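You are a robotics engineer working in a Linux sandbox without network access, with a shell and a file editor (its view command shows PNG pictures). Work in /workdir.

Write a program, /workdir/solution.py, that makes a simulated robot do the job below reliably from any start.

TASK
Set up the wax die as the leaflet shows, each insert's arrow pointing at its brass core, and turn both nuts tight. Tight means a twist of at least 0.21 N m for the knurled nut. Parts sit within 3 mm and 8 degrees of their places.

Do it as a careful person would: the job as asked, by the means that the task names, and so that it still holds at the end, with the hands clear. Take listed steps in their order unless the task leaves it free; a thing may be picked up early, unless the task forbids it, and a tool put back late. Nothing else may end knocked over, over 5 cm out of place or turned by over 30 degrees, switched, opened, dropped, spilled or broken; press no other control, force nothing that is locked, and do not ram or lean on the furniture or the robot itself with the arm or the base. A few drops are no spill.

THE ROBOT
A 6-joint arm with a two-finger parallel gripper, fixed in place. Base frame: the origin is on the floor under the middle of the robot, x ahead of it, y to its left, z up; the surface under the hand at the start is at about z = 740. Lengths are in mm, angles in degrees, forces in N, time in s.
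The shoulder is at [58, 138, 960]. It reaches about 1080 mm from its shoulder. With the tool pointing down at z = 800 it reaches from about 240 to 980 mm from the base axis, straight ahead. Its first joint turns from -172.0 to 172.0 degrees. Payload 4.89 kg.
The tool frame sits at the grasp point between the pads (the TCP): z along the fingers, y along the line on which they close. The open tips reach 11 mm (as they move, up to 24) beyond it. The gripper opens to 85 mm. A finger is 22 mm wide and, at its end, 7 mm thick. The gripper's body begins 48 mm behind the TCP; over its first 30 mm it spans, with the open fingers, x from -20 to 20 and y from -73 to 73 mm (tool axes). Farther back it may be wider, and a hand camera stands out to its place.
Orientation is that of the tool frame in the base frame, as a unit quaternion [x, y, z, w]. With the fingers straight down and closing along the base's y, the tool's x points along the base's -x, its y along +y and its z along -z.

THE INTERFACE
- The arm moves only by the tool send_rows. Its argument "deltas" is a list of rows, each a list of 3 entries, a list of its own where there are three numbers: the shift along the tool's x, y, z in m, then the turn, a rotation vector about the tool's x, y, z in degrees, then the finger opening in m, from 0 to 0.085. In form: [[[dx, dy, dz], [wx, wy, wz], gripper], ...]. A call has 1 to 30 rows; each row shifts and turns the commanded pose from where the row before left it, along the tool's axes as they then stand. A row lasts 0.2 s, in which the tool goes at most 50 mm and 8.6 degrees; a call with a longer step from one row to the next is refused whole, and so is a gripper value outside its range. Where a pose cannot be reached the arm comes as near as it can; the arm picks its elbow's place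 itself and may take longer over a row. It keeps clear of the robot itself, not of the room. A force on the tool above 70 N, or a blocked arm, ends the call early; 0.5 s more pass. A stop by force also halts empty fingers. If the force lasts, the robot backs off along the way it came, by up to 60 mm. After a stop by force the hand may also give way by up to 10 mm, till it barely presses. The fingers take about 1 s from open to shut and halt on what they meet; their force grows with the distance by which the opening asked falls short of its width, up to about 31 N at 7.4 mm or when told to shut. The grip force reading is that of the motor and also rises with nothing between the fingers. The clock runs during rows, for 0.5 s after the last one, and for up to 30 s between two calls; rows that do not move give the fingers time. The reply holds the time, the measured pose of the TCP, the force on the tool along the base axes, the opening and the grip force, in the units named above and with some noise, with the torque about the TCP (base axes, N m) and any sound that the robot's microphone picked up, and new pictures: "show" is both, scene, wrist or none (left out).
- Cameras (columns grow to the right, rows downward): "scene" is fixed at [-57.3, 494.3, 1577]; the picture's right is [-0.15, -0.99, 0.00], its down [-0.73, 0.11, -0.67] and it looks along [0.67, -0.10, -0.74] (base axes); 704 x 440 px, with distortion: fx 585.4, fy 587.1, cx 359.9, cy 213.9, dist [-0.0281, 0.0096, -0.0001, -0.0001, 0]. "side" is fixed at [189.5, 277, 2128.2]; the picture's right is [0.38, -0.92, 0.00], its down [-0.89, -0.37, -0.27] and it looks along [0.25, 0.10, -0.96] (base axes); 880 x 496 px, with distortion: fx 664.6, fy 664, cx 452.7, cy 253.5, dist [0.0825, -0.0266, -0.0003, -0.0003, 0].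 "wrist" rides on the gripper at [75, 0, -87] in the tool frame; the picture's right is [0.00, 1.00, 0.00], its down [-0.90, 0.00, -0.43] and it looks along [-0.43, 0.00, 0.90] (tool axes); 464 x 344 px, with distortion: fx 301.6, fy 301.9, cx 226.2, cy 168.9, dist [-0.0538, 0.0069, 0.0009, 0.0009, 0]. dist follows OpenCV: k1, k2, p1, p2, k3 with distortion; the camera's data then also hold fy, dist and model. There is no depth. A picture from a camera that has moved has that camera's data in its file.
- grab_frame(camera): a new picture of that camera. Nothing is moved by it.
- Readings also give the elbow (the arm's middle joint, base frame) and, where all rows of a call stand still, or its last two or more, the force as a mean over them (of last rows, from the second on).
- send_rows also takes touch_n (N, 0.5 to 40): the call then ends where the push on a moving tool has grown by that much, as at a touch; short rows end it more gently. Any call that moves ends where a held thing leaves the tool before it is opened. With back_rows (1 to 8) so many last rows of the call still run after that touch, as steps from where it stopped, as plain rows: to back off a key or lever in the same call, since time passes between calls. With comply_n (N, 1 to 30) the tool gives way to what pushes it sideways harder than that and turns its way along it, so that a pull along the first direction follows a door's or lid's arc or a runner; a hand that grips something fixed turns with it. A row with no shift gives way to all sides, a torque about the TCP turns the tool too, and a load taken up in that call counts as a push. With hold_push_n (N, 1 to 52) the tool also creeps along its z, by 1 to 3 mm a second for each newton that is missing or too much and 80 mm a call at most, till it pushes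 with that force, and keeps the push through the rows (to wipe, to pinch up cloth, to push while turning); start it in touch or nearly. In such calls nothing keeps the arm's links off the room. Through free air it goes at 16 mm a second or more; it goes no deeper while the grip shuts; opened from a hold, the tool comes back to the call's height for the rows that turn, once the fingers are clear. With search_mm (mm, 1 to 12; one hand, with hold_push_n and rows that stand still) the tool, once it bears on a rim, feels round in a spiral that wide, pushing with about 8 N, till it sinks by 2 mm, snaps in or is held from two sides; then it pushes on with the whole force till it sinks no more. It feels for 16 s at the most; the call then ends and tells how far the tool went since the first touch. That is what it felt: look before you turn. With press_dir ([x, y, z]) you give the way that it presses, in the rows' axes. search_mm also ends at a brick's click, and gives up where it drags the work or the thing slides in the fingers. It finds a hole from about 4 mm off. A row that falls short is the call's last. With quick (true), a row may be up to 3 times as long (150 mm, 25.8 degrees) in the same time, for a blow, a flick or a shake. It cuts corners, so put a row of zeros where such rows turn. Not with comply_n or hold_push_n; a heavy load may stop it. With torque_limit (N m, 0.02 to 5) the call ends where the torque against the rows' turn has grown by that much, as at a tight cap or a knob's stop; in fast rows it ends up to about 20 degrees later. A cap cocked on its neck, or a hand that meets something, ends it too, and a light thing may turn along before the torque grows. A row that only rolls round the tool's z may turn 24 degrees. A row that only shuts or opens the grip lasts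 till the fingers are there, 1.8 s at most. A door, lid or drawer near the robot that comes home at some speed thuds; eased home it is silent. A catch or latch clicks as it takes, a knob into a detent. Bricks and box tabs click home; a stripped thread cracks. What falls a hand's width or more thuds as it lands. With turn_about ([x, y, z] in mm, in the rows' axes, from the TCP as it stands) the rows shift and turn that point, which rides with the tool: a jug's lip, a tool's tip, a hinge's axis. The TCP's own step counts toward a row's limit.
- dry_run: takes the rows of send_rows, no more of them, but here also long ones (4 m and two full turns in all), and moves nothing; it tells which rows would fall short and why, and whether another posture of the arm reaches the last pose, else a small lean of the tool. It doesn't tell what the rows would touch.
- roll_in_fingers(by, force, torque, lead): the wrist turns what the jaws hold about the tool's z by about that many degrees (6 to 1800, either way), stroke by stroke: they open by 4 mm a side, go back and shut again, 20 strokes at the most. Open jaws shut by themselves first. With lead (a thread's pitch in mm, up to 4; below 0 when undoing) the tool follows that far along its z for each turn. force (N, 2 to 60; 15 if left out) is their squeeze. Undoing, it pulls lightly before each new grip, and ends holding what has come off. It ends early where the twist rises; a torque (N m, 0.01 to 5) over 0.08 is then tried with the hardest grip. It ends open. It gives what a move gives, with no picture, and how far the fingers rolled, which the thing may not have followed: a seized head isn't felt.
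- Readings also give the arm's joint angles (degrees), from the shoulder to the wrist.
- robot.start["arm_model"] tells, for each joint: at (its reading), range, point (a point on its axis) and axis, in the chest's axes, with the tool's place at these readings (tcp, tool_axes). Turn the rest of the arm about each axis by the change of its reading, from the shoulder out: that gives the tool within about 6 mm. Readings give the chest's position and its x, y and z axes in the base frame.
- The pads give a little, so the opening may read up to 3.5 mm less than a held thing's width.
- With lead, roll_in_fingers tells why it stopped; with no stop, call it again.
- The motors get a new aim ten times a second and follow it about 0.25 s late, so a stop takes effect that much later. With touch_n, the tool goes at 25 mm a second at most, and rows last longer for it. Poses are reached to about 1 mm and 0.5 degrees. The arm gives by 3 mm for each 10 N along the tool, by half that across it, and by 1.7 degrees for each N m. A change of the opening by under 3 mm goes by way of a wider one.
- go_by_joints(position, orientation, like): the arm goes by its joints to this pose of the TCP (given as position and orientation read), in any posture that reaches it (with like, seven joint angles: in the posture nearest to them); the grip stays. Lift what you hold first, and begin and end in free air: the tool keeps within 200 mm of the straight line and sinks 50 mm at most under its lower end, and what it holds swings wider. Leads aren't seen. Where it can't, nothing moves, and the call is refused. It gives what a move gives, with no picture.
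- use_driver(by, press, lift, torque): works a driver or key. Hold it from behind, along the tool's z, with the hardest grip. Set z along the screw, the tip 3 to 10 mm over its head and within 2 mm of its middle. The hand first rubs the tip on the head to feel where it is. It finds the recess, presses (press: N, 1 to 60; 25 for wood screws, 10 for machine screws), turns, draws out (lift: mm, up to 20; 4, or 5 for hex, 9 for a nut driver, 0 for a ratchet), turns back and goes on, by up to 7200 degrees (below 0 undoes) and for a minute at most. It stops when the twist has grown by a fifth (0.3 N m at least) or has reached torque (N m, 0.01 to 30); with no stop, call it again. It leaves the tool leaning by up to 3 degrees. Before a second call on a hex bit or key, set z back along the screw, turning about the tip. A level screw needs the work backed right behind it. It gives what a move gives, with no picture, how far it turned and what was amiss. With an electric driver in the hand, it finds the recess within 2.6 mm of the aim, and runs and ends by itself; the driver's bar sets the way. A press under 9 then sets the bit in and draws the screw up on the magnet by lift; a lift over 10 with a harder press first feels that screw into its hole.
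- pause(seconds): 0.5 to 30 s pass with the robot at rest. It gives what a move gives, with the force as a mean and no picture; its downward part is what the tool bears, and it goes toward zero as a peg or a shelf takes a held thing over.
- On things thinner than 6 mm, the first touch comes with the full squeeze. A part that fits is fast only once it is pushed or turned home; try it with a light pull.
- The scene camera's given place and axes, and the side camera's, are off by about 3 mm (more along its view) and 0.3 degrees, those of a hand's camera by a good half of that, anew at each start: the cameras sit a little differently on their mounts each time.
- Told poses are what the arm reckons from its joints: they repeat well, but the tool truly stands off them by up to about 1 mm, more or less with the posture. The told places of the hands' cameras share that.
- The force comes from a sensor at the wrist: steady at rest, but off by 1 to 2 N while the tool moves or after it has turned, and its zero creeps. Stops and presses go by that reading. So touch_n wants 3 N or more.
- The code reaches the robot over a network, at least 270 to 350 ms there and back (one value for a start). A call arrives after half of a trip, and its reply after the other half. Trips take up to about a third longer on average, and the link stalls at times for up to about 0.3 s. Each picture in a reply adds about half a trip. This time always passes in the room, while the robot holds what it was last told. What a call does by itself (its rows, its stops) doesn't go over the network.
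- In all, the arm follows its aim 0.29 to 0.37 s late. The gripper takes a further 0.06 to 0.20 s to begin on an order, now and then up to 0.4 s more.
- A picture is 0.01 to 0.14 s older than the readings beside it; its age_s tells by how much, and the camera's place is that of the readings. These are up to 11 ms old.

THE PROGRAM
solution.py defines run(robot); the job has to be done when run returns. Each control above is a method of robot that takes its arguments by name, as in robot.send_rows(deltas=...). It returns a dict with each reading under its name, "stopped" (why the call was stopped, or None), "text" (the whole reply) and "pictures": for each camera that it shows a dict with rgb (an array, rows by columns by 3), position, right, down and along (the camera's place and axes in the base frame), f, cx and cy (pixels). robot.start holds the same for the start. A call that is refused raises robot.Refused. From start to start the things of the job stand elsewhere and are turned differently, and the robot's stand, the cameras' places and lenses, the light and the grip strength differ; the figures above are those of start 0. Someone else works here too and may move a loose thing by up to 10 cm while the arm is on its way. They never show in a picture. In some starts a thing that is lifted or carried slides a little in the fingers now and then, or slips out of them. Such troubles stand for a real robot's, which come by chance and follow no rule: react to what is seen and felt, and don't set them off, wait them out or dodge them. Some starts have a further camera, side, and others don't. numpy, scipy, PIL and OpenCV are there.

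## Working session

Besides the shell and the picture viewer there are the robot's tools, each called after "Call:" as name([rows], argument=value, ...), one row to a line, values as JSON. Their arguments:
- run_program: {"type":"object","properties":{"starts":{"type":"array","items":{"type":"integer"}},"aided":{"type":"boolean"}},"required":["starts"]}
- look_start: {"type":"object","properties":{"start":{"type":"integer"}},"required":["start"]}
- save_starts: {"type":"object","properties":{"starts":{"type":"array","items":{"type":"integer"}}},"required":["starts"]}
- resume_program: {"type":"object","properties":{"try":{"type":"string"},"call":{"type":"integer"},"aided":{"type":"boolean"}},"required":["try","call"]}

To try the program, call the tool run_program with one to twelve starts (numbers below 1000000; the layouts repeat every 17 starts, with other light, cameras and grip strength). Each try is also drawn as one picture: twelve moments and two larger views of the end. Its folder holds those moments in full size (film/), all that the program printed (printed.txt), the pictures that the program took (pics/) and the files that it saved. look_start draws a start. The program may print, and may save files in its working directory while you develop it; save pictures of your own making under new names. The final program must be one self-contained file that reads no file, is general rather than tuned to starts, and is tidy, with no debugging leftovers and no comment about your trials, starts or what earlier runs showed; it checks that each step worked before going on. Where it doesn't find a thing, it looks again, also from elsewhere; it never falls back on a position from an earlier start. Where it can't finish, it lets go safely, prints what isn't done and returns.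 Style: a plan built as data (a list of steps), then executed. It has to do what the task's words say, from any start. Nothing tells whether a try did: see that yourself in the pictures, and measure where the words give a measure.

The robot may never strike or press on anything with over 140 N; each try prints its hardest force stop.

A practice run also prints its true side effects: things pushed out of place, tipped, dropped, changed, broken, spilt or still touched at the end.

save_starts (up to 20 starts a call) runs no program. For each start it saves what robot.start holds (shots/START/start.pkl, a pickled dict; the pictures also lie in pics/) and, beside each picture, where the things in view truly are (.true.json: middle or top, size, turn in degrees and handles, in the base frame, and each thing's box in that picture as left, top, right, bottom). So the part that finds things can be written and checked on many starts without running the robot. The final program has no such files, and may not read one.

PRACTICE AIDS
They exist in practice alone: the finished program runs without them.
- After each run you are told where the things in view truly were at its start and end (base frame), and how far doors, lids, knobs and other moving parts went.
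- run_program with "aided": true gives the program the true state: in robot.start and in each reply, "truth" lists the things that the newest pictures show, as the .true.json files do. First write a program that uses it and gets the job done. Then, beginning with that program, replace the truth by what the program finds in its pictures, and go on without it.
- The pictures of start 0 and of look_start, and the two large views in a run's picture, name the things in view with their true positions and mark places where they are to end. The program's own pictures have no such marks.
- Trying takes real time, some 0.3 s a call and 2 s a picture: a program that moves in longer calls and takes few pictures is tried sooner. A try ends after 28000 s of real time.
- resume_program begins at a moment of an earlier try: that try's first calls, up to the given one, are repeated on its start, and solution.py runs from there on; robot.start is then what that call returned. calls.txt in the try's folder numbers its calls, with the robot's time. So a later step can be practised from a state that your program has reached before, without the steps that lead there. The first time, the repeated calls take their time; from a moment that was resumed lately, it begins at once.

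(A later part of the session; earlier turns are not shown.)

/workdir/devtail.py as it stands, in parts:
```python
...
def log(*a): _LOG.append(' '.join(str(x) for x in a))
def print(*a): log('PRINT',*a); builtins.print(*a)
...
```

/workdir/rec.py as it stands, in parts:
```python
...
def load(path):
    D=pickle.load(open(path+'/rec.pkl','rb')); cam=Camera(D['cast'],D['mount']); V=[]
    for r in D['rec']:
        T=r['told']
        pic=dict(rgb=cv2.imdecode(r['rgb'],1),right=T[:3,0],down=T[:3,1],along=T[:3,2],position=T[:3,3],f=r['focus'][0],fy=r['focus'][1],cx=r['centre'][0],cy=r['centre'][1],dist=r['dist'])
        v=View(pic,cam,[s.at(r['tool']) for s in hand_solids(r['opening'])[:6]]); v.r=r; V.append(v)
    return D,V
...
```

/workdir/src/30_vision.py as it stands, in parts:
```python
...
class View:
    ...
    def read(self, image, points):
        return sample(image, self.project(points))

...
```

View /workdir/runs/013_start0/film.png

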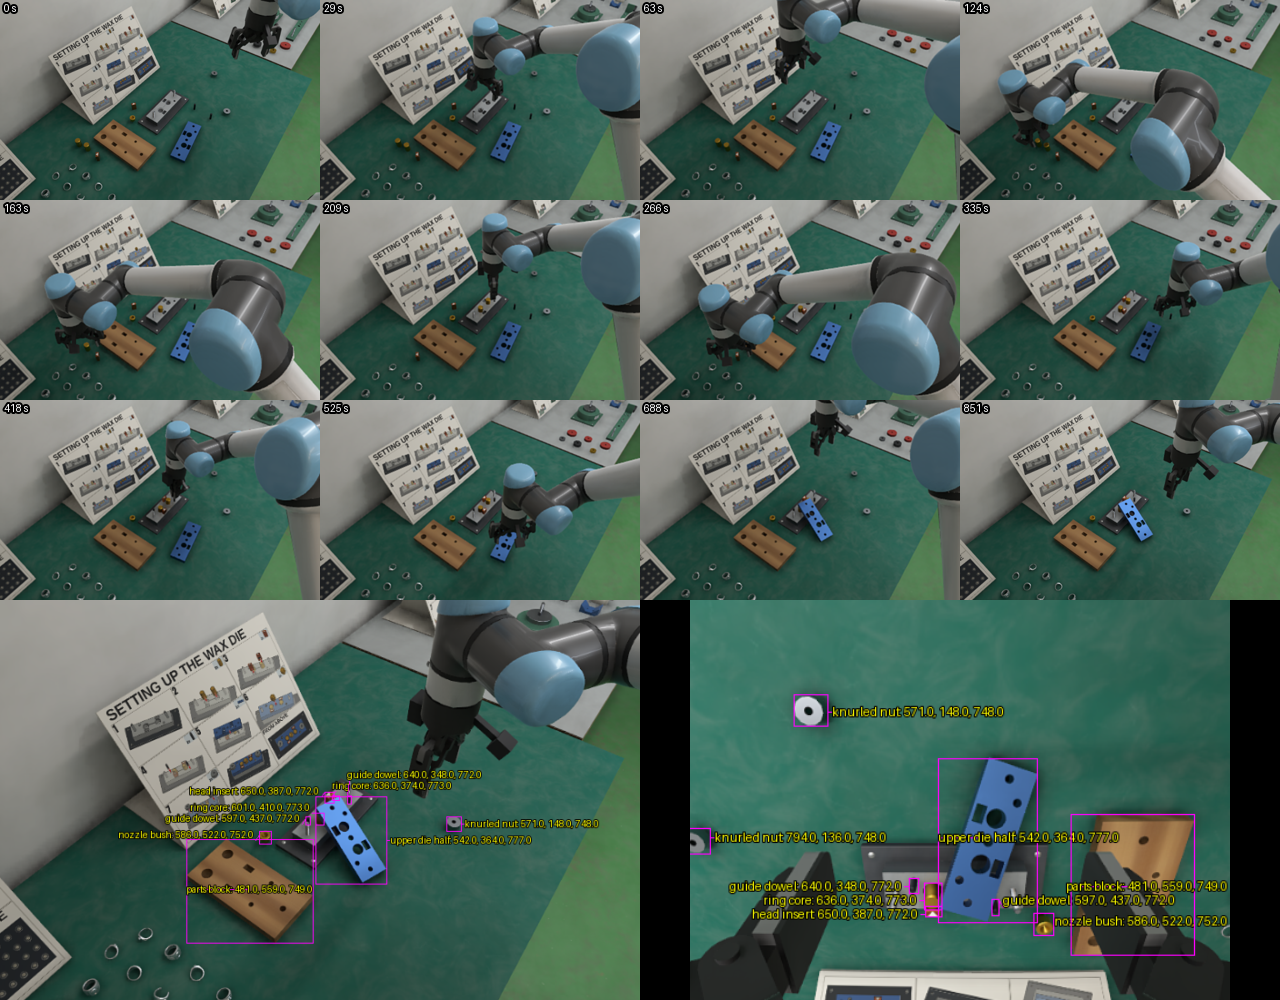

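View /workdir/runs/013_start1/film.png

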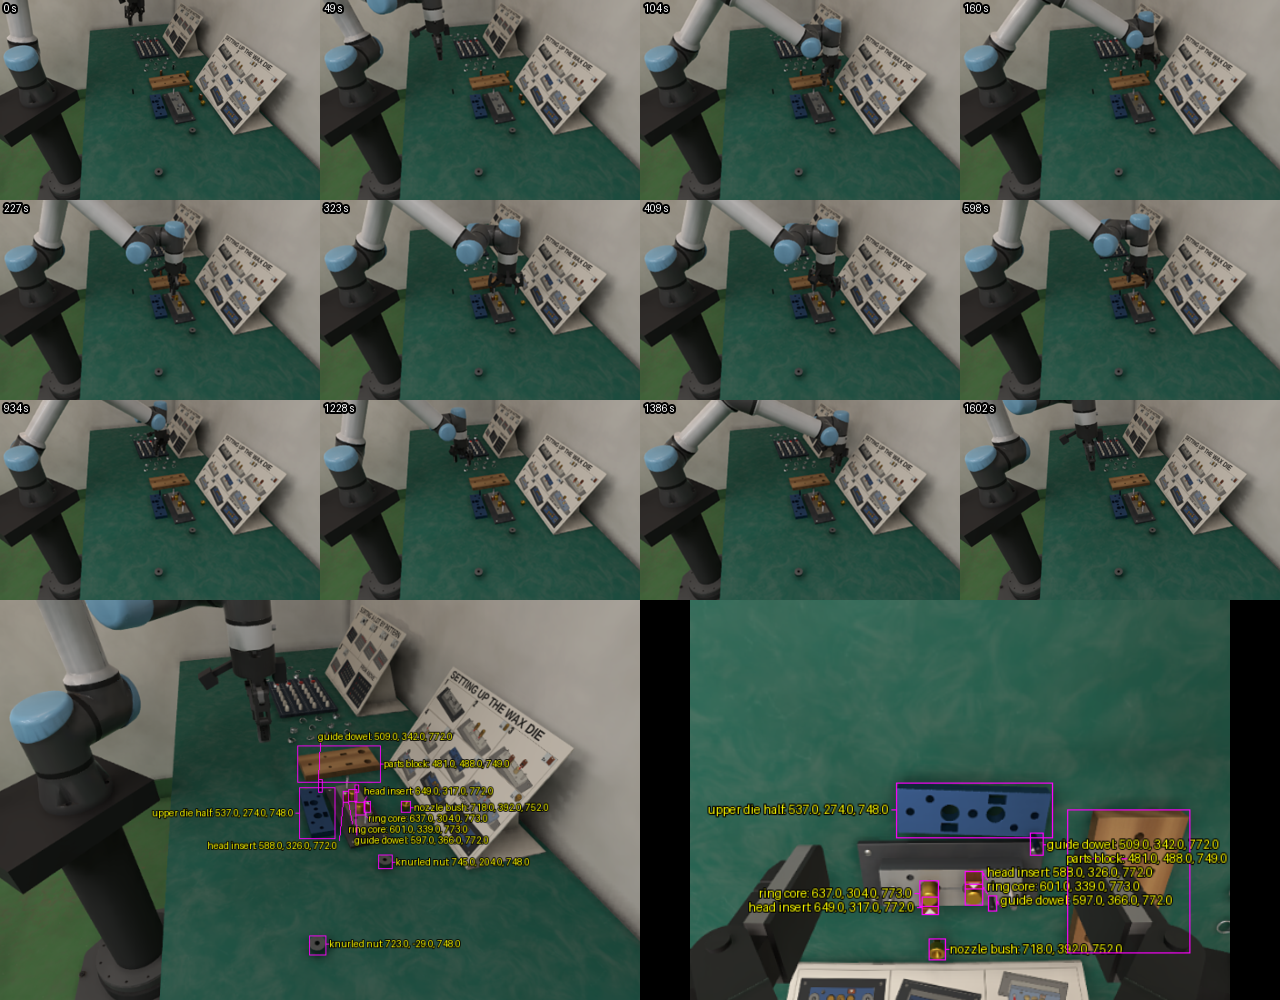

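```bash
cd /workdir && grep -v '^    ' runs/013_start12/log.txt | sed -n '/first head insert/,/second head insert/p' | cut -c1-220; echo; grep -v '^    ' runs/013_start1/log.txt | sed -n '/first guide dowel/,$p' | cut -c1-220 | head -34; cat rec.py t8.py ed.py
```

```text
STEP fit the first head insert #73 cpu 78
 inspect #77 insert[620.2 500.  755.4] t0.1 y-125.2 s0.78 -> insert[620.2 499.6 755.6] t0.0 y-122.2 s0.87 TRUE-est [-0.2  0.4  0.4] t0 y56.0
 pick yaw/lean -32.0 [ 0. -0.  0.] w18 o30 gap19.6 cost1.2 
PRINT Trying again: a move stopped in row 8: the held thing left the tool
 let go: foot in die [-60.86  50.86  48.09]
ROUND #92 head insert [620. 500. 756.] insert[396.5 638.5 756. ] t0.1 y-144.0 s0.64; insert[643.1 488.5 744.7] t90.5 y-134.4 s0.78 TRUE [([397.0, 639.0, 756.0], 0), ([644.0, 489.0, 745.0], 90)]
 seated None TRUE-est [ 56.2  91.9 -27. ] t90 y45.0
 inspect #100 insert[396.5 638.5 756. ] t0.1 y-144.0 s0.64 -> insert[396.9 639.  755.8] t0.0 y-140.4 s0.86 TRUE-est [ 0.1 -0.   0.2] t0 y40.0
 pick yaw/lean 130.0 [ 0. -0.  0.] w18 o30 gap19.8 cost1.5 
 held #110 [ 2.17 -0.02 29.41] change [ 0.2  -0.02  0.85] [-0.01 -0.47  0.  ] s0.99 TRUE-est [ 0.2 -0.5 -0.7] t0 y135.0
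 let go: foot in die [-25.2  -17.72 -13.04]
 seated [-0.2  0.3 -0.8] s1.10 TRUE-est [ 0.2  0.9 -0. ] t0 y135.0
STEP fit the second head insert #119 cpu 84

STEP fit the first guide dowel #154 cpu 150
 inspect #158 dowel[369.8 302.6 755.9] t0.0 y0.0 s0.85 -> dowel[369.7 302.3 756.1] t0.0 y0.0 s0.89 TRUE-est [-0.7 -0.3 -0.1] t0 y-3.0
 pick yaw/lean 40.0 [-0. -0.  0.] w8 o20 gap21.1 cost0.0 
PRINT Trying again: a move stopped in row 16: the held thing left the tool
 let go: foot in die [-49.12  13.63  43.63]
ROUND #173 guide dowel [370. 302. 756.] dowel[432.3 644.4 746.6] t84.7 y89.9 s0.85; dowel[565.4 303.2 744.6] t90.7 y-45.5 s0.53; dowel[547.8 320.1 746. ] t87.9 y135.2 s0.45; dowel[584.5 284.3 744.7] t90.5 y-44.5 s0.50 TR
ROUND #179 guide dowel [594. 366. 830.] dowel[432.3 644.4 746.6] t84.7 y89.9 s0.85; dowel[565.4 303.2 744.6] t90.7 y-45.5 s0.53; dowel[547.8 320.1 746. ] t87.9 y135.2 s0.45; dowel[584.5 284.3 744.7] t90.5 y-44.5 s0.50 TR
 seated None TRUE-est [-88.2 -24.6   0. ] t0 y57.0
 inspect #187 dowel[432.3 644.4 746.6] t84.7 y89.9 s0.85 -> dowel[431.6 633.4 756. ] t0.0 y-0.0 s0.87 TRUE-est [-0.6 -0.4  0. ] t0 y-127.0
 pick yaw/lean 40.0 [-0. -0.  0.] w8 o20 gap21.0 cost0.0 
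 held #196 [-0.12 -0.02 29.3 ] change [ 0.05 -0.02  0.58] [ 0.06 -0.09  0.  ] s0.93 TRUE-est [ 0.3 -0.5  0.8] t1 y-42.0
 let go: foot in die [-47.1   16.03 -14.78]
 seated [0.2 0.  0.6] s1.11 TRUE-est [-0.2 -0.6  0. ] t0 y-42.0
STEP fit the second guide dowel #204 cpu 236
 inspect #210 dowel[565.4 303.2 744.6] t90.7 y-45.5 s0.53 -> None TRUE-est [-56.4  38.8  27.4] t0 y57.0
PRINT The guide dowel isn't where it was; looking round
ROUND #216 guide dowel [565. 303. 745.] dowel[547.8 320.1 746. ] t87.9 y135.2 s0.45; dowel[584.5 284.3 744.7] t90.5 y-44.5 s0.50; dowel[608.2 366.4 773.1] t94.3 y179.7 s0.45 TRUE [([509.0, 342.0, 772.0], 0), ([597.0, 366
 inspect #222 dowel[584.5 284.3 744.7] t90.5 y-44.5 s0.50 -> None TRUE-est [12.5 81.7 27.3] t0 y-42.0
PRINT The guide dowel isn't where it was; looking round
ROUND #228 guide dowel [584. 284. 745.] dowel[547.8 320.1 746. ] t87.9 y135.2 s0.45; dowel[608.2 366.4 773.1] t94.3 y179.7 s0.45 TRUE [([509.0, 342.0, 772.0], 0), ([597.0, 366.0, 772.0], 0)]
 inspect #234 dowel[547.8 320.1 746. ] t87.9 y135.2 s0.45 -> None TRUE-est [-38.8  21.9  26. ] t0 y57.0
PRINT The guide dowel isn't where it was; looking round
ROUND #240 guide dowel [548. 320. 746.] dowel[608.2 366.4 773.1] t94.3 y179.7 s0.45 TRUE [([509.0, 342.0, 772.0], 0), ([597.0, 366.0, 772.0], 0)]
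 inspect #246 dowel[608.2 366.4 773.1] t94.3 y179.7 s0.45 -> None TRUE-est [-11.2  -0.4  -1.1] t0 y-42.0
PRINT The guide dowel isn't where it was; looking round
ROUND #252 guide dowel [608. 366. 773.]  TRUE [([509.0, 342.0, 772.0], 0), ([597.0, 366.0, 772.0], 0)]
 inspect #258 dowel[481.6 575.2 743.5] t88.7 y45.3 s0.41 -> None TRUE-est [  27.4 -233.2   28.5] t0 y57.0
 inspect #264 dowel[466.6 549.9 763.4] t87.6 y45.1 s0.39 -> None TRUE-est [  42.4 -207.9    8.6] t0 y57.0
PRINT No guide dowel in sight; looking over the whole bench
SURVEY 97s nut[745.3 204.1 748. ] t0.0 y-0.0 s0.93; half[537.2 274.6 748.4] t0.1 y132.3 s0.92; nut[723.3 -29.  748.1] t0.0 y0.0 s0.90; bush[718.3 391.9 752.3] t0.0 y0.0 s0.87 hints dowel[350.  684.2 744.1] t95.3 y-151.6 
 inspect #288 dowel[350.  684.2 744.1] t95.3 y-151.6 s0.42 -> None TRUE-est [ 159.  -342.2   27.9] t0 y57.0
 inspect #294 dowel[486.8 345.5 744.8] t100.9 y-146.8 s0.38 -> None TRUE-est [22.2 -3.5 27.2] t0 y57.0
 inspect #300 dowel[335.  753.5 744.4] t94.5 y-30.5 s0.38 -> None TRUE-est [ 174.  -411.5   27.6] t0 y57.0
 inspect #306 dowel[264.1 597.7 744.6] t98.7 y-177.4 s0.38 -> None TRUE-est [ 244.9 -255.7   27.4] t0 y57.0
from dev import *
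def load(path):
    D=pickle.load(open(path+'/rec.pkl','rb')); cam=Camera(D['cast'],D['mount']); V=[]
    for r in D['rec']:
        T=r['told']
        pic=dict(rgb=cv2.imdecode(r['rgb'],1),right=T[:3,0],down=T[:3,1],along=T[:3,2],position=T[:3,3],f=r['focus'][0],fy=r['focus'][1],cx=r['centre'][0],cy=r['centre'][1],dist=r['dist'])
        v=View(pic,cam,[s.at(r['tool']) for s in hand_solids(r['opening'])[:6]]); v.r=r; V.append(v)
    return D,V
def thing(d): return Thing(KINDS[d[0]],d[1],d[2],d[3])
from rec import *
import cProfile,pstats
class FakeRobot:
    def __init__(s,start): s.start=start
def offline(D,V):
    R=FakeRobot(D['start']); F=Fitter(R); E=F.eyes; E.wrist=V[0].camera
    E.bench=Bench(F.arm,Thing(DIE,D['die']),D['leaflet'])
    if D['block'] is not None: E.bench.block=Thing(BLOCK,D['block'])
    return F,E,E.bench
def T(th): return f"{th.kind.name.split()[-1]}{th.middle.round(1)} t{th.tilt:.0f} s{th.score:.2f}"
if __name__=='__main__':
    D,V=load(sys.argv[1]); F,E,B=offline(D,V)
    it=iter(V[7:16]); E.look_at=lambda *a,**k:next(it)
    t=time.time(); len(sys.argv)>2 and E.survey(V[:7]); print(time.time()-t)
    print([T(t) for t in B.loose],[T(t) for t in E.hints][:8],len(B.clutter))
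    S=[v for v in V if 'seated' in v.r['who']]
    for i,st in enumerate(PLAN):
        out=[]
        for j in (i,i-1,i-2):
            if j<0: continue
            B.fitted=[thing(t) for t in S[2*i].r['fitted']]
            vs=S[2*j:2*j+2]; seat=F.seats(st)[0]
            part = Thing(st.kind, seat, 12 if st.kind is BUSH else max(0.0, -st.foot))
            part = fit(part, vs, (1, 1, 4, 1, 1, 2), (4, 3, 2, 1), B.fixtures())
            out.append((round(edge_support(part,vs,B.fixtures()),2),round(float(top_colour(part,vs)),2),local(seat,part.middle).round(1)))
        print(st.title,*[f'{a} c{c} {b}' for a,c,b in out])
def sub(path,a,b):
    path='/workdir/'+path; s=open(path).read(); assert s.count(a)==1,(path,s.count(a),a); open(path,'w').write(s.replace(a,b))
def between(path,a,b,new):
    path='/workdir/'+path; s=open(path).read(); i=s.index(a); j=s.index(b,i) if b else len(s); open(path,'w').write(s[:i]+new+s[j:])
G,S,V,A,B,E,J=['src/'+n for n in('10_geometry.py','20_shapes.py','30_vision.py','40_arm.py','50_bench.py','60_eyes.py','70_job.py')]
```

```bash
cd /workdir && grep -v '^    ' runs/013_start12/log.txt | sed -n '/second head insert/,/first guide/p' | cut -c1-220; echo; grep -v '^    ' runs/013_start43/log.txt | sed -n '/first ring/,/first guide/p' | cut -c1-250 | grep -v "held #\|let go\|seated"; echo;  grep -v '^    ' runs/013_start1/log.txt | sed -n '/first head/,/first guide/p' | cut -c1-250 | grep -v "held #\|let go\|seated"
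```

```text
STEP fit the second head insert #119 cpu 84
 inspect #125 insert[643.1 488.5 744.7] t90.5 y-134.4 s0.78 -> insert[643.6 488.7 744.3] t89.9 y-137.2 s0.76 TRUE-est [0.4 0.3 0.7] t90 y45.0
 pick yaw/lean 43.0 [-0. -0.  0.] w32 o44 gap1.2 cost46.4 STAGE
 let go: foot in die [ -45.53 -178.86  -25.7 ]
 inspect #147 insert[469.9 286.2 745.6] t89.9 y-137.2 s1.00 -> insert[470.2 285.7 744.4] t89.7 y-137.9 s0.79 TRUE-est [-0.2  0.3  0.6] t90 y42.0
 pick yaw/lean 42.0 [-0. -0.  0.] w32 o44 gap1.3 cost45.6 STAGE
 let go: foot in die [ 284.65 -209.61  -26.06]
 inspect #168 insert[682.   31.7 745.9] t89.7 y-137.9 s1.00 -> insert[682.1  30.7 744.7] t90.4 y-138.0 s0.77 TRUE-est [-0.1  0.3  0.3] t90 y42.0
 pick yaw/lean 42.0 [ 0.  0. -0.] w32 o44 gap1.6 cost45.2 STAGE
 let go: foot in die [ -45.92 -180.37  -25.37]
 inspect #188 insert[469.9 286.2 746.1] t90.4 y-138.0 s1.00 -> insert[469.1 285.3 744.7] t90.0 y-137.9 s0.82 TRUE-est [ 0.9 -0.3  0.3] t90 y42.0
 pick yaw/lean 42.0 [ 0.  0. -0.] w32 o44 gap0.7 cost47.9 STAGE
 let go: foot in die [ 283.92 -210.25  -25.42]
 inspect #208 insert[682.   31.7 746. ] t90.0 y-137.9 s1.00 -> insert[681.3  31.1 744.5] t89.0 y40.9 s0.76 TRUE-est [-0.3 -0.1  0.5] t90 y42.0
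 pick yaw/lean 41.0 [ 1.  1. -0.] w32 o44 gap1.1 cost45.9 STAGE
 let go: foot in die [ -13.61 -180.7   -25.66]
 inspect #228 insert[469.9 286.2 746.2] t89.0 y40.9 s1.00 -> insert[470.3 286.2 745. ] t90.1 y-139.7 s0.77 TRUE-est [ 0.7 -0.2  0. ] t90 y41.0
 pick yaw/lean 40.0 [ 0.  0. -0.] w32 o44 gap1.0 cost47.8 STAGE
 let go: foot in die [ 284.31 -208.47  -24.98]
PRINT Trying again: the head insert won't stand upright
 seated None TRUE-est [-61.   10.5   0. ] t0 y135.0
 inspect #259 insert[682.   31.7 746. ] t90.1 y-139.7 s1.00 -> insert[682.6  31.6 744.9] t90.4 y-139.7 s0.78 TRUE-est [0.4 0.4 0.1] t90 y40.0
 pick yaw/lean 132.0 [34. 22. -0.] w18 o30 gap0.7 cost17.6 STAGE
 let go: foot in die [ -29.74 -179.72  -29.83]
 inspect #281 insert[469.9 286.2 756. ] t0.0 y126.3 s1.00 -> insert[470.1 286.4 756.2] t0.0 y119.9 s0.82 TRUE-est [-0.1  0.6 -0.2] t0 y-58.0
 pick yaw/lean 30.0 [ 0.  0. -0.] w18 o30 gap20.2 cost0.0 
 held #289 [ 1.48  0.07 29.01] change [-0.71  0.07  0.57] [ 0.03  0.3  -0.01] s0.93 TRUE-est [ 0.8 -0.4  0.9] t0 y-45.0
 let go: foot in die [ 24.99  18.5  -14.38]
 seated [-0.2  0.2  0.1] s1.18 TRUE-est [ 0.  -0.5  0. ] t0 y-45.0
STEP fit the first guide dowel #299 cpu 223

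STEP fit the first ring core #32 cpu 66
 inspect #36 core[661.4 559.3 763.3] t0.0 y0.0 s0.87 -> core[660.9 559.6 763. ] t0.0 y-0.0 s0.88 TRUE-est [ 0.1  0.4 -0. ] t0 y-45.0
 pick yaw/lean 40.0 [-0. -0.  0.] w20 o32 gap7.8 cost0.0 
PRINT Trying again: a move stopped in row 11: the held thing left the tool
ROUND #55 ring core [661. 560. 763.] core[537.1 602.8 756.7] t0.0 y0.0 s0.74; core[679.5 483.7 757.5] t0.1 y-0.0 s0.71 TRUE [([537.0, 602.0, 757.0], 0), ([679.0, 484.0, 757.0], 0)]
 inspect #63 core[537.1 602.8 756.7] t0.0 y0.0 s0.74 -> core[536.9 602.3 756.7] t0.1 y-0.0 s0.85 TRUE-est [ 0.1 -0.3  0.3] t0 y-140.0
 pick yaw/lean 50.0 [-0. -0.  0.] w20 o32 gap19.7 cost0.0 
STEP fit the second ring core #80 cpu 82
 inspect #84 core[679.5 483.7 757.5] t0.1 y-0.0 s0.71 -> core[679.7 484.4 756.8] t0.0 y0.0 s0.85 TRUE-est [-0.7 -0.4  0.2] t0 y-39.0
 pick yaw/lean 40.0 [ 0.  0. -0.] w20 o32 gap19.8 cost0.0 
STEP fit the first head insert #101 cpu 88
 inspect #105 insert[623.  520.7 762.6] t0.1 y-134.8 s0.85 -> insert[622.9 521.6 761.8] t0.0 y-137.4 s0.83 TRUE-est [ 0.1 -0.6  0.2] t0 y45.0
 pick yaw/lean 133.0 [-0.  0.  0.] w18 o30 gap7.6 cost1.6 
STEP fit the second head insert #124 cpu 90
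 inspect #128 insert[469.2 577.6 756.5] t0.1 y8.9 s0.65 -> insert[469.3 578.2 755.4] t0.0 y6.5 s0.85 TRUE-est [-0.3 -0.2  0.6] t0 y-172.0
 pick yaw/lean 96.0 [ 0. -0.  0.] w18 o30 gap19.4 cost0.5 
PRINT Trying again: a move stopped in row 14: the held thing left the tool
ROUND #144 head insert [469. 578. 755.] insert[530.  583.5 745.7] t86.1 y121.1 s0.65 TRUE [([530.0, 584.0, 745.0], 90), ([695.0, 362.0, 772.0], 0)]
 inspect #160 insert[530.  583.5 745.7] t86.1 y121.1 s0.65 -> insert[530.1 584.2 744.6] t86.5 y120.3 s0.75 TRUE-est [-0.1 -0.2  0.4] t90 y-58.0
 pick yaw/lean 120.0 [ 2. -3.  0.] w32 o44 gap0.9 cost49.1 STAGE
 inspect #179 insert[364.2 421.7 746. ] t86.5 y40.3 s1.00 -> insert[364.5 421.2 745. ] t90.4 y41.2 s0.78 TRUE-est [ 0.5 -0.2  0. ] t90 y-139.0
 pick yaw/lean 133.0 [32. 24. -0.] w18 o30 gap0.6 cost17.4 STAGE
 inspect #197 insert[766.3  17.7 756. ] t0.0 y-34.9 s1.00 -> insert[766.8  17.1 756. ] t0.0 y-37.0 s0.89 TRUE-est [ 0.2  0.9 -0. ] t0 y142.0
 pick yaw/lean 53.0 [ 0.  0. -0.] w18 o30 gap20.0 cost0.0 
STEP fit the first guide dowel #214 cpu 139

STEP fit the first head insert #72 cpu 129
 inspect #76 insert[691.9 430.1 755.8] t0.1 y-30.5 s0.82 -> insert[691.5 429.9 756.3] t0.0 y-29.5 s0.90 TRUE-est [-0.5  0.1 -0.3] t0 y149.0
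 pick yaw/lean 61.0 [ 0.  0. -0.] w18 o30 gap20.3 cost0.1 
STEP fit the second head insert #92 cpu 131
 inspect #96 insert[400.5 539.2 756.4] t0.1 y-80.3 s0.72 -> insert[400.4 539.1 756.4] t0.1 y-82.3 s0.84 TRUE-est [-0.4 -0.1 -0.4] t0 y100.0
 pick yaw/lean 8.0 [ 0.  0. -0.] w18 o30 gap20.4 cost0.3 
PRINT Trying again: a move stopped in row 19: the held thing left the tool
ROUND #111 head insert [400. 539. 756.] insert[577.8 332.7 786. ] t0.0 y126.0 s0.75 TRUE [([533.0, 421.0, 756.0], 0), ([588.0, 326.0, 772.0], 0)]
 inspect #127 insert[577.8 332.7 786. ] t0.0 y126.0 s0.75 -> None TRUE-est [ 10.2  -6.7 -14. ] t0 y135.0
PRINT The head insert isn't where it was; looking round
ROUND #133 head insert [578. 333. 786.] insert[533.3 421.3 755.4] t0.1 y-160.0 s0.66 TRUE [([533.0, 421.0, 756.0], 0), ([588.0, 326.0, 772.0], 0)]
 inspect #137 insert[533.3 421.3 755.4] t0.1 y-160.0 s0.66 -> insert[533.2 420.9 756.3] t0.1 y-160.2 s0.76 TRUE-est [-0.2  0.1 -0.3] t0 y21.0
 pick yaw/lean 110.0 [ 0. -0.  0.] w18 o30 gap20.3 cost0.9 
STEP fit the first guide dowel #154 cpu 150
```

```bash
cd /workdir && for s in 6 13 2 11 14 45 3 12 43; do echo "== $s $(grep -h ' wrench\|STEP turn' runs/013_start$s/log.txt | sed 's/STEP turn.*/|/; s/ wrench//' | tr -d '\n') grip $(grep -m1 ' o 2[78]\.[0-9] [1-9][0-9]' runs/013_start$s/log.txt | sed 's/.* o //')"; grep -h " roll " runs/013_start$s/log.txt | sed 's/.*roll {//; s/.force.*M//' | cut -c1-150; done
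```

```text
== 6 | 0.21 0.22 0.22 0.20 0.22| 0.21 0.21 0.19 0.21 0.21 0.22 0.24 grip 27.1 19.6 
'by': 1800,  [-0.02, -0.25, -0.32] o 41.6 0.1 fingers rolled: 1050.0 | strokes: 7
'by': 1110.0,  [-0.07, -0.28, -0.3] o 41.6 0.0 fingers rolled: 900.0 | strokes: 6
'by': 210.0,  [0.0, 0.09, 0.0] o 41.6 0.0 fingers rolled: 210.0 | strokes: 3
'by': 1800,  [-0.1, -0.48, -0.37] o 42.3 0.1 fingers rolled: 1070.0 | strokes: 7
'by': 1090.0,  [-0.13, -0.33, -0.35] o 41.6 0.0 fingers rolled: 900.0 | strokes: 6
'by': 190.0,  [-0.03, -0.07, 0.0] o 41.6 0.0 fingers rolled: 190.0 | strokes: 3
== 13 | 0.23 0.23 0.24 0.23| 0.22 0.24 0.27 0.27 grip 27.7 21.8 
'by': 1800,  [-0.33, -0.2, -0.01] o 42.5 0.1 fingers rolled: 1050.0 | strokes: 7
'by': 1110.0,  [-0.26, -0.16, 0.0] o 41.8 0.0 fingers rolled: 900.0 | strokes: 6
'by': 210.0,  [0.06, -0.01, 0.01] o 41.8 0.0 fingers rolled: 210.0 | strokes: 3
'by': 1800,  [-0.3, -0.3, 0.0] o 41.8 0.1 fingers rolled: 1070.0 | strokes: 7
'by': 1090.0,  [-0.17, -0.11, 0.01] o 41.8 0.1 fingers rolled: 900.0 | strokes: 6
'by': 190.0,  [0.01, 0.03, -0.03] o 41.8 0.0 fingers rolled: 190.0 | strokes: 3
== 2 | 0.23 0.22 0.23 0.22| 0.23 0.21 0.22 0.21 0.23 0.24 grip 28.0 23.1 
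'by': 1800,  [1.39, 0.05, 0.26] o 42.0 0.1 fingers rolled: 1060.0 | strokes: 7
'by': 1100.0,  [1.37, 0.12, 0.25] o 42.4 0.1 fingers rolled: 900.0 | strokes: 6
'by': 200.0,  [0.04, 0.03, 0.0] o 41.6 0.1 fingers rolled: 200.0 | strokes: 3
'by': 1800,  [1.51, 0.15, 0.23] o 42.0 0.1 fingers rolled: 1070.0 | strokes: 7
'by': 1090.0,  [1.41, 0.09, 0.26] o 42.4 0.1 fingers rolled: 900.0 | strokes: 6
'by': 190.0,  [-0.07, 0.06, 0.0] o 41.6 0.1 fingers rolled: 190.0 | strokes: 3
== 11 | 0.26 0.24 0.25 0.22| 0.21 0.21 0.25 0.25 0.23 grip 27.4 22.2 
'by': 1800,  [0.01, 0.97, 0.11] o 41.4 0.1 fingers rolled: 1060.0 | strokes: 7
'by': 1100.0,  [-0.04, 1.03, 0.1] o 41.4 0.0 fingers rolled: 900.0 | strokes: 6
'by': 200.0,  [-0.13, 0.0, 0.0] o 41.4 0.0 fingers rolled: 200.0 | strokes: 3
'by': 1800,  [0.08, 0.93, 0.07] o 42.5 0.1 fingers rolled: 1070.0 | strokes: 7
'by': 1090.0,  [0.16, 0.84, 0.09] o 41.4 0.1 fingers rolled: 900.0 | strokes: 6
'by': 190.0,  [0.02, -0.11, -0.02] o 41.4 0.0 fingers rolled: 190.0 | strokes: 3
== 14 | 0.23 0.23 0.28 0.27| 0.24 0.27 0.23 0.25 grip 28.2 22.6 
'by': 1800,  [0.4, -0.62, -0.08] o 41.9 0.1 fingers rolled: 1050.0 | strokes: 7
'by': 1110.0,  [0.37, -0.62, -0.07] o 41.9 0.1 fingers rolled: 900.0 | strokes: 6
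'by': 210.0,  [0.11, -0.03, -0.01] o 41.9 0.0 fingers rolled: 210.0 | strokes: 3
'by': 1800,  [0.4, -0.58, -0.08] o 41.6 0.0 fingers rolled: 1070.0 | strokes: 7
'by': 1090.0,  [0.32, -0.63, -0.08] o 41.6 0.0 fingers rolled: 900.0 | strokes: 6
'by': 190.0,  [-0.06, 0.04, -0.01] o 41.6 0.0 fingers rolled: 190.0 | strokes: 3
== 45 | 0.25 0.30 0.27 0.29| 0.26 0.24 0.26 0.23 grip 28.1 24.8 
'by': 1800,  [0.36, 0.21, -0.1] o 42.0 0.0 fingers rolled: 1060.0 | strokes: 7
'by': 1100.0,  [0.42, 0.2, -0.09] o 41.5 0.1 fingers rolled: 900.0 | strokes: 6
'by': 200.0,  [-0.04, -0.01, -0.01] o 41.5 0.1 fingers rolled: 200.0 | strokes: 3
'by': 1800,  [0.41, 0.16, -0.07] o 42.0 0.1 fingers rolled: 1070.0 | strokes: 7
'by': 1090.0,  [0.4, 0.21, -0.08] o 41.5 0.0 fingers rolled: 900.0 | strokes: 6
'by': 190.0,  [-0.1, 0.01, 0.0] o 41.5 0.1 fingers rolled: 190.0 | strokes: 3
== 3 | 0.33| 0.35 grip 27.8 36.0 
'by': 1800,  [0.92, 1.54, 0.15] o 41.1 0.1 fingers rolled: 1060.0 | strokes: 7
'by': 1100.0,  [0.9, 1.52, 0.15] o 41.1 0.0 fingers rolled: 900.0 | strokes: 6
'by': 200.0,  [0.05, -0.01, -0.02] o 41.1 0.0 fingers rolled: 200.0 | strokes: 3
'by': 1800,  [0.9, 1.5, 0.19] o 41.4 0.1 fingers rolled: 1070.0 | strokes: 7
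'by': 1090.0,  [0.9, 1.53, 0.18] o 41.1 0.1 fingers rolled: 900.0 | strokes: 6
'by': 190.0,  [0.08, -0.06, 0.0] o 41.1 0.1 fingers rolled: 190.0 | strokes: 3
== 12 | 0.32| 0.33 grip 27.5 32.9 
'by': 1800,  [0.07, 0.81, -0.06] o 41.3 0.1 fingers rolled: 1060.0 | strokes: 7
'by': 1100.0,  [0.07, 0.79, -0.06] o 41.3 0.1 fingers rolled: 900.0 | strokes: 6
'by': 200.0,  [0.0, -0.02, 0.0] o 41.3 0.1 fingers rolled: 200.0 | strokes: 3
'by': 1800,  [0.02, 0.74, -0.1] o 41.6 0.1 fingers rolled: 1060.0 | strokes: 7
'by': 1100.0,  [0.01, 0.82, -0.1] o 41.3 0.1 fingers rolled: 900.0 | strokes: 6
'by': 200.0,  [-0.11, 0.03, 0.01] o 41.3 0.1 fingers rolled: 200.0 | strokes: 3
== 43 | 0.31| 0.30 grip 27.6 34.7 
'by': 1800,  [0.2, 0.4, 0.0] o 41.1 0.0 fingers rolled: 1060.0 | strokes: 7
'by': 1100.0,  [0.02, 0.31, 0.01] o 41.1 0.1 fingers rolled: 900.0 | strokes: 6
'by': 200.0,  [0.06, 0.04, -0.01] o 41.1 0.1 fingers rolled: 200.0 | strokes: 3
'by': 1800,  [0.08, 0.21, 0.0] o 41.1 0.0 fingers rolled: 1070.0 | strokes: 7
'by': 1090.0,  [0.05, 0.12, 0.02] o 41.1 0.1 fingers rolled: 900.0 | strokes: 6
'by': 190.0,  [-0.05, -0.09, 0.0] o 41.1 0.1 fingers rolled: 190.0 | strokes: 3
```

```bash
cd /workdir && cat > t14.py <<'E'
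import re,sys,pickle,numpy as np
for run in sys.argv[1:]:
    D=pickle.load(open(run+'/rec.pkl','rb'))
    L=open(run+'/log.txt').read().split('\n')
    idx=[i for i,l in enumerate(L) if l.startswith('STEP turn') or l.startswith('STEP check')]
    if len(idx)<3: continue
    print('==',run)
    for a,b in zip(idx,idx[1:]):
        n0=int(re.search(r'#(\d+)',L[a]).group(1))
        rows=[];first=True;pos=None
        for l in L[a:b]:
            if 'wrench' in l: break
            m=re.search(r'\} (\[.*?\]) F .* M \[.*, (.*?)\] o (\S+) (\S+)',l)
            if m: rows.append((float(m.group(2)),float(m.group(4))>5)); pos=np.array(eval(m.group(1)))
        def yaw(recs):
            for r in recs:
                for t in r['truth'] or []:
                    if t['name']=='knurled nut' and np.linalg.norm((t['centre']-pos)[:2])<8: return t['yaw']*(1 if t['tilt']<90 else 1)
        y0=yaw([r for r in D['rec'] if r['n']<=n0][::-1]); y1=yaw(D['rec'][::-1])
        print(' turned',(y0-y1)%360,'empty',[m for m,g in rows if not g][-8:-1],'first stroke',[m for m,g in rows if g])
E
python3 t14.py runs/013_start{6,13,2,11,14,45,3,12,43}
```

```text
== runs/013_start6
 turned 20.0 empty [-0.01, -0.02, -0.01, -0.01, 0.15, 0.15, 0.16] first stroke [0.17, 0.19, 0.23, 0.24, 0.31, 0.29, 0.25, 0.27, 0.24, 0.16, 0.16, 0.14, 0.07, 0.2, 0.32, 0.22, 0.18, 0.18, 0.18, 0.09, 0.1, 0.06, -0.05, 0.09, 0.15]
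 turned 30.0 empty [0.03, 0.02, 0.01, 0.01, 0.16, 0.17, 0.16] first stroke [0.17, 0.16, 0.16, 0.18, 0.2, 0.23, 0.19, 0.2, 0.15, 0.1, 0.19, 0.22, 0.22, 0.26, 0.31, 0.26, 0.24, 0.16, 0.16, 0.09, 0.07, 0.08, -0.03, 0.14, 0.16]
== runs/013_start13
 turned 31.0 empty [0.0, -0.02, -0.01, 0.0, -0.01, -0.01, -0.01] first stroke [0.01, 0.02, 0.03, 0.01, 0.03, 0.08, 0.08, 0.15, 0.23, 0.21, 0.12, 0.11, 0.1, 0.1, 0.09, 0.01, 0.09, 0.18, 0.24, 0.17, 0.18, 0.17, 0.11, 0.1, 0.07]
 turned 18.0 empty [-0.01, 0.02, 0.01, 0.01, 0.0, 0.0, 0.0] first stroke [0.0, 0.12, 0.1, 0.06, 0.07, 0.02, 0.08, 0.12, 0.14, 0.22, 0.24, 0.16, 0.18, 0.18, 0.1, 0.12, 0.08, 0.07, -0.01, 0.16, 0.19, 0.23, 0.2, 0.19, 0.16]
== runs/013_start2
 turned 12.0 empty [0.0, 0.02, 0.01, -0.13, -0.12, -0.13, -0.12] first stroke [-0.11, -0.02, -0.03, -0.06, -0.12, 0.03, 0.05, 0.06, 0.15, 0.15, 0.04, 0.08, 0.01, 0.0, 0.0, -0.01, -0.08, 0.08, 0.21, 0.18, 0.14, 0.12, 0.13, 0.1, 0.05]
 turned 35.0 empty [0.02, 0.01, 0.0, 0.0, -0.13, -0.14, -0.15] first stroke [-0.14, -0.1, -0.09, -0.09, -0.08, -0.04, -0.04, 0.04, 0.01, -0.01, -0.03, -0.08, 0.01, 0.06, 0.12, 0.14, 0.17, 0.2, 0.15, 0.13, 0.12, 0.07, 0.02, -0.03, 0.04]
== runs/013_start11
 turned 23.0 empty [0.01, 0.01, 0.0, 0.01, -0.05, -0.05, -0.04] first stroke [-0.05, 0.02, 0.04, 0.06, 0.07, 0.05, 0.03, 0.0, 0.05, 0.13, 0.16, 0.19, 0.27, 0.21, 0.14, 0.13, 0.13, 0.1, 0.07, 0.04, -0.01, 0.1, 0.23, 0.19, 0.2]
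 turned 33.0 empty [0.0, 0.0, 0.0, 0.0, -0.02, -0.04, -0.03] first stroke [-0.03, -0.03, -0.02, -0.01, 0.01, 0.06, 0.05, 0.06, 0.05, 0.01, -0.05, 0.08, 0.04, 0.17, 0.11, 0.25, 0.15, 0.18, 0.14, 0.07, 0.09, 0.03, -0.01, -0.04, 0.13]
== runs/013_start14
 turned 24.0 empty [-0.01, -0.02, 0.0, 0.04, 0.04, 0.04, 0.05] first stroke [0.04, 0.07, 0.11, 0.13, 0.19, 0.2, 0.26, 0.19, 0.18, 0.15, 0.13, 0.11, 0.06, 0.03, 0.1, 0.19, 0.22, 0.24, 0.22, 0.14, 0.15, 0.08, 0.07, 0.06, 0.04]
 turned 23.0 empty [0.0, 0.01, 0.01, 0.01, 0.05, 0.04, 0.05] first stroke [0.05, 0.09, 0.13, 0.14, 0.16, 0.15, 0.1, 0.1, 0.1, 0.15, 0.23, 0.22, 0.25, 0.28, 0.16, 0.15, 0.15, 0.12, 0.06, 0.02, 0.06, 0.16, 0.26, 0.21, 0.16]
== runs/013_start45
 turned 31.0 empty [0.01, 0.01, 0.02, 0.01, 0.07, 0.06, 0.04] first stroke [0.05, 0.04, 0.06, 0.09, 0.1, 0.14, 0.17, 0.24, 0.2, 0.19, 0.12, 0.11, 0.05, 0.14, 0.24, 0.21, 0.32, 0.23, 0.22, 0.18, 0.14, 0.08, 0.12, 0.04, -0.03]
 turned 31.0 empty [0.01, 0.01, 0.01, 0.03, 0.03, 0.03, 0.04] first stroke [0.04, 0.07, 0.06, 0.09, 0.12, 0.16, 0.19, 0.26, 0.21, 0.24, 0.18, 0.14, 0.12, 0.08, 0.14, 0.26, 0.25, 0.25, 0.29, 0.26, 0.1, 0.13, 0.09, 0.04, 0.02]
== runs/013_start3
 turned 13.0 empty [0.01, 0.0, -0.01, -0.01, -0.07, -0.07, -0.08] first stroke [-0.08, 0.06, 0.1, 0.08, 0.04, 0.02, -0.09, 0.04, 0.14, 0.23, 0.26, 0.31]
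 turned 13.0 empty [0.01, 0.01, 0.0, 0.01, -0.08, -0.08, -0.08] first stroke [-0.08, 0.04, 0.07, 0.03, 0.02, -0.05, 0.07, 0.15, 0.19, 0.22, 0.38]
== runs/013_start12
 turned 16.0 empty [0.02, 0.02, 0.02, 0.05, 0.05, 0.06, 0.05] first stroke [0.05, 0.15, 0.18, 0.19, 0.23, 0.19, 0.13, 0.1, 0.12, 0.19, 0.35, 0.25, 0.34, 0.38]
 turned 28.0 empty [0.02, 0.06, 0.06, 0.04, 0.07, 0.05, 0.06] first stroke [0.05, 0.08, 0.06, 0.11, 0.13, 0.16, 0.19, 0.25, 0.24, 0.34, 0.39]
== runs/013_start43
 turned 24.0 empty [0.01, 0.0, 0.01, 0.01, 0.0, 0.0, 0.0] first stroke [0.01, 0.03, 0.03, 0.07, 0.08, 0.1, 0.15, 0.2, 0.13, 0.14, 0.09, 0.12, 0.21, 0.26, 0.38]
 turned 20.0 empty [0.01, 0.0, 0.0, 0.0, 0.01, 0.02, 0.02] first stroke [0.02, 0.09, 0.14, 0.13, 0.19, 0.19, 0.12, 0.08, 0.07, 0.17, 0.31, 0.31, 0.26, 0.36]
```

```bash
cd /workdir && cut -c1-900 runs/011_start6/printed.txt; echo; cut -c1-900 runs/012_start15/printed.txt; grep -n "STEP turn" runs/013_start6/log.txt; sed -n '1,3p' runs/013_start6/calls.txt;  sed -n '318,345p' runs/013_start6/calls.txt | cut -c1-100
```

```text
time: 868.1
position: [712.1, 441.5, 812.0]
orientation: [0.887, 0.463, -0.005, -0.003]
ft_force: [-2.2, -0.7, 0.6]
mean force: [-2.1, -0.66, 0.71]
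ft_torque: [-0.06, -0.34, -0.35]
opening: 41.2
finger_force: 0.0
joint angles: [24.2, 50.5, 0.0, 66.0, 115.9, 89.6, 149.1]
elbow: [355.9, 141.1, 1229.9]
joints allow a turn about the tool's z of: [20.0, -320.0]
chest position: [-0.1, 0.1, 959.9]
chest axes: [[1.0, 0.0, 0.0], [0.0, 1.0, 0.0], [0.0, 0.0, 1.0]]
open back 149:-0.35 119:-0.30 89:-0.24 59:-0.18 29:-0.12 -1:-0.03
stroke -1:-0.06/y-110/o26.9 9:-0.04/y-120/o26.9 19:-0.07/y-130/o26.9 29:-0.09/y-140/o26.9 39:-0.11/y-150/o26.9 49:-0.13/y-160/o26.9 59:-0.15/y-170/o26.9 69:-0.18/y180/o26.9 79:-0.21/y170/o26.9 89:-0.23/y160/o26.9 99:-0.26/y150/o26.9 109:-0.26/y140/o26.9 119:-0.28/y130/o26.9 129:-0.31/y120/o26.9 139:-0.31/y110/o26.9 149:-0.32/y100/o26.9 149:-0.35/y100/o41.2
stroke -1:-0.04 -1:-0.04/y100/o26.9 9:-0.04/y90/o26.9 19:-0.07/y80/o26.9 29:-0.11/y70/o26.9 39:-0.11/y60/o26.9 49:-0.12/y50/o26.9 59:-0.03/y40/o26.9 69:0.00/y35/o27.1 79:-0.15/y34/o28.1 89:-0.19/y34/o27.6 98:-0.04/y34/o27.1 109:-0.14/y33/o28.1 119:-0.24/y33/o27.6 129:-0.06/y33/o27.1 139:-0.19/y33/o28.1 149:-0.26/y33/o27.6 149:-0.34/y33/o40.7
stroke -1:-0.04 -1:-0.05/y33/o27.6 9:0.09/y32/o27.1 19:0.05/y32/o28.1 29:-0.01/y32/o27.6 39:0.07/y32/o27.1 49:0.05/y31/o28.1 59:-0.12/y31/o27.6 69:-0.03/y31/o27.1 79:-0.09/y31/o27.6 89:-0.17/y31/o27.6 99:-0.07/y31/o26.9 109:-0.13/y30/o27.6 119:-0.23/y30/o27.6 129:-0.16/y30/o26.9 139:-0.15/y30/o27.6 149:-0.25/y30/o27.6 149:-0.35/y30/o41.6

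open back 154:0.03 123:0.02 94:0.02 64:0.01 33:0.00 4:0.00
run 4:0.00/y3/o27.5 124:0.04/y-117/o27.5 124:0.02/y-117/o41.5 4:0.00
stopped in row 10: the torque grew by the amount asked; the commanded pose is now the measured one
to home 4:-0.01/y-117/o27.5 31:0.01/y-144/o27.5 59:0.04/y-172/o27.5 87:0.04/y160/o27.5 96:-0.03/y154/o27.2
slow 98:0.10/y153/o27.2 100:0.11/y151/o27.2 102:0.14/y150/o27.2 104:0.17/y148/o27.2 106:0.19/y147/o27.2 107:0.23/y146/o27.2 110:0.24/y144/o26.8 111:0.29/y143/o27.2 113:0.29/y142/o27.2 115:0.43/y140/o27.2 117:0.39/y139/o27.2 119:0.40/y138/o27.2 121:0.57/y137/o27.5 123:0.49/y135/o27.5 125:0.37/y135/o27.5 127:0.32/y135/o27.5 129:0.36/y134/o28.0 131:0.29/y134/o28.0 133:0.28/y134/o28.0 135:0.24/y133/o28.0 137:0.19/y133/o28.0 139:0.25/y133/o28.0 142:0.15/y133/o27.5 144:0.11/y133/o27.5 144:0.01/y133/o41.5
speed 3 144:-0.04/y133/o27.5 149:-0.44/y133/o27.2 [0.2 STOP] 1:-0.32/y133/o27.2 [0.25 STOP] 1:-0.30/y134/o27.2 [0.3 STOP] 1:-0.30/y134/o27.2 [0.35 STOP] 2:-0.28/y134/o27.2 [0.4 STOP] 3:-0.20/y134/o27.2 [0.5 STOP] 5:-0.11/y134/o27.5 [0.6 STOP]
speed 8 -0:-0.11/y134/o27.2 1:-0.35/y134/o27.2 [0.2 STOP] 1:-0.33/y134/o27.2 [0.25 STOP] 2:-0.24/y134/o27.2 [0.3 STOP] 2:-0.30/y134/o27.2 [0.35 STOP] 2:-0.24/y134/o27.2 [0.4 STOP] 3:-0.19/y134/o27.2 [0.5 STOP] 5:-0.11/y134/o27.5 [0.6 STOP]
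speed 20 0:0.03/y134/o26.8 2:-0.30/y134/o27.2 [0.2 STOP] 2:-0.30/y134/o27.2 [0.25 STOP] 3:-0.06/y134/o27.2 [0.3 STOP] 2:-0.28/y134/o27.2 [0.35 STOP] 6:-0.13/y134/o27.5 [0.4 STOP] 5:-0.10/y134/o27.5 [0.5 STOP] 60:0.27/y134/o27.2 [0.6 no]
291:STEP turn the first nut tight #310 cpu 156
463:STEP turn the second nut tight #475 cpu 158
1 9.4 s send_rows
2 9.7 s grab_frame
3 14.4 s send_rows
318 1165.0 s send_rows
319 1167.1 s send_rows
320 1168.6 s send_rows
321 1170.2 s send_rows
322 1171.7 s send_rows
323 1173.5 s send_rows
324 1175.0 s send_rows
325 1176.5 s send_rows
326 1178.1 s send_rows
327 1179.7 s send_rows
328 1181.2 s send_rows
329 1182.7 s send_rows
330 1184.3 s send_rows
331 1185.9 s send_rows
332 1187.4 s send_rows
333 1189.0 s send_rows
334 1190.5 s send_rows
335 1192.0 s send_rows
336 1193.6 s send_rows
337 1195.1 s send_rows
338 1196.7 s send_rows
339 1198.2 s send_rows
340 1199.7 s send_rows
341 1201.3 s send_rows
342 1202.8 s send_rows
343 1204.4 s send_rows
344 1206.3 s send_rows
345 1207.6 s send_rows
```

```bash
cd /workdir && sed -n '/def carry_to/,/^$/p;/def pick_up/,/^$/p' src_v2/70_job.py | tail -22; grep -h -B2 "stopped in row.*held thing left" runs/010_start*/log.txt | grep -v PRINT | cut -c1-170 | sed 's/F \[.*\] o/o/' | head -40
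```

```text
        arm, bench, part = self.arm, self.bench, grasp.part
        top = max(solid.corners()[:, 2].max() for solid in part.solids())
        rise = top + 12 - apply(grasp.hand, hand_points(grasp.width))[:, 2].min()
        arm.opening = grasp.opening
        arm.move_freely(*bench.route(shifted(grasp.hand, (rise + 15) * EZ)), still=3)
        view = self.eyes.snap()
        if edge_support(part, [view], bench.fixtures()) < 0.45 * edge_support(part, views, bench.fixtures()):
            raise Trouble(f"the {part.kind.name} has moved")
        arm.move_freely(shifted(grasp.hand, rise * EZ), pace=5, still=0, touch_n=6)
        arm.settle(shifted(grasp.hand, rise * EZ), 20 * EZ)
        close_to_floor = grasp.gap < 2.5
        if arm.lower(arm.pose[2, 3] - grasp.hand[2, 3] - 4 * close_to_floor, 3, 5):
            raise Trouble(f"the fingers met something on the way down to the {part.kind.name}")
        if close_to_floor and arm.lower(4 + grasp.gap + 3, 0.5, 3):
            arm.lift(1)
        arm.grip(0, still=4)
        self.held, self.width = Thing(part.kind, inv(arm.pose) @ part.pose), grasp.width
        self.held.pose[1, 3] = 0
        bench.forget(part.middle)
        self.check_grip()
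        arm.lift(part.sunk + 6, 4)

     . #61 t171.4 send {} [541.1, 605.6, 784.2] o 19.1 32.2 
     . #62 t172.8 send {} [540.8, 605.9, 789.9] o 19.1 32.0 
    #63 t175.7 send {} [564.3, 532.0, 862.3] o 0.0 24.7 stopped in row 8: the held thing left the tool; the commanded pose is 
--
     . #84 t227.4 send {} [544.9, 602.9, 784.2] o 19.1 32.0 
     . #85 t228.8 send {} [544.6, 602.8, 789.1] o 19.1 32.1 
    #86 t231.6 send {} [568.0, 531.4, 863.7] o 0.0 23.4 stopped in row 8: the held thing left the tool; the commanded pose is no
--
     . #149 t413.1 send {} [621.4, 67.4, 784.2] o 19.1 31.7 
     . #150 t414.6 send {} [621.6, 67.1, 789.9] o 19.1 32.2 
    #151 t417.8 send {} [630.3, 212.9, 862.2] o 0.0 25.1 stopped in row 10: the held thing left the tool; the commanded pose is 
--
     . #196 t542.9 send {} [258.9, 384.0, 784.2] o 19.1 31.7 
     . #197 t544.3 send {} [258.8, 383.9, 789.4] o 19.1 32.1 
    #198 t547.1 send {} [351.1, 364.6, 863.2] o 0.0 25.0 stopped in row 8: the held thing left the tool; the commanded pose is no
--
     . #346 t935.7 send {} [537.1, 274.7, 764.5] o 54.1 31.7 
     . #347 t937.1 send {} [537.0, 274.4, 769.6] o 54.1 31.8 
    #348 t939.6 send {} [548.6, 281.5, 844.1] o 0.0 24.5 stopped in row 9: the held thing left the tool; the commanded pose is now 
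--
     . #435 t1326.0 send {} [722.8, -28.9, 768.6] o 28.1 31.7 
     . #436 t1327.5 send {} [723.0, -28.7, 773.9] o 28.1 31.6 
    #437 t1331.7 send {} [675.1, 230.1, 848.9] o 0.0 24.7 stopped in row 15: the held thing left the tool; the commanded pose is n
--
     . #284 t1039.0 send {} [1053.6, 118.6, 766.8] o 27.8 20.7 
     . #285 t1040.5 send {} [1054.3, 118.3, 771.8] o 27.8 20.4 
    #286 t1042.8 send {} [987.8, 140.7, 845.5] o 0.0 16.4 stopped in row 8: the held thing left the tool; the commanded pose is n
--
     . #257 t893.5 send {} [759.7, 203.0, 768.1] o 27.6 26.7 
     . #258 t895.0 send {} [759.6, 203.0, 773.6] o 27.6 26.5 
    #259 t897.6 send {} [734.7, 241.4, 845.5] o 0.0 17.2 stopped in row 7: the held thing left the tool; the commanded pose is no
--
     . #83 t220.9 send {} [621.5, 523.1, 789.3] o 18.0 26.0 
     . #84 t222.9 send {} [621.1, 523.0, 807.9] o 18.0 25.6 
    #85 t225.4 send {} [630.1, 500.9, 860.9] o 0.0 19.0 stopped in row 9: the held thing left the tool; the commanded pose is now 
```

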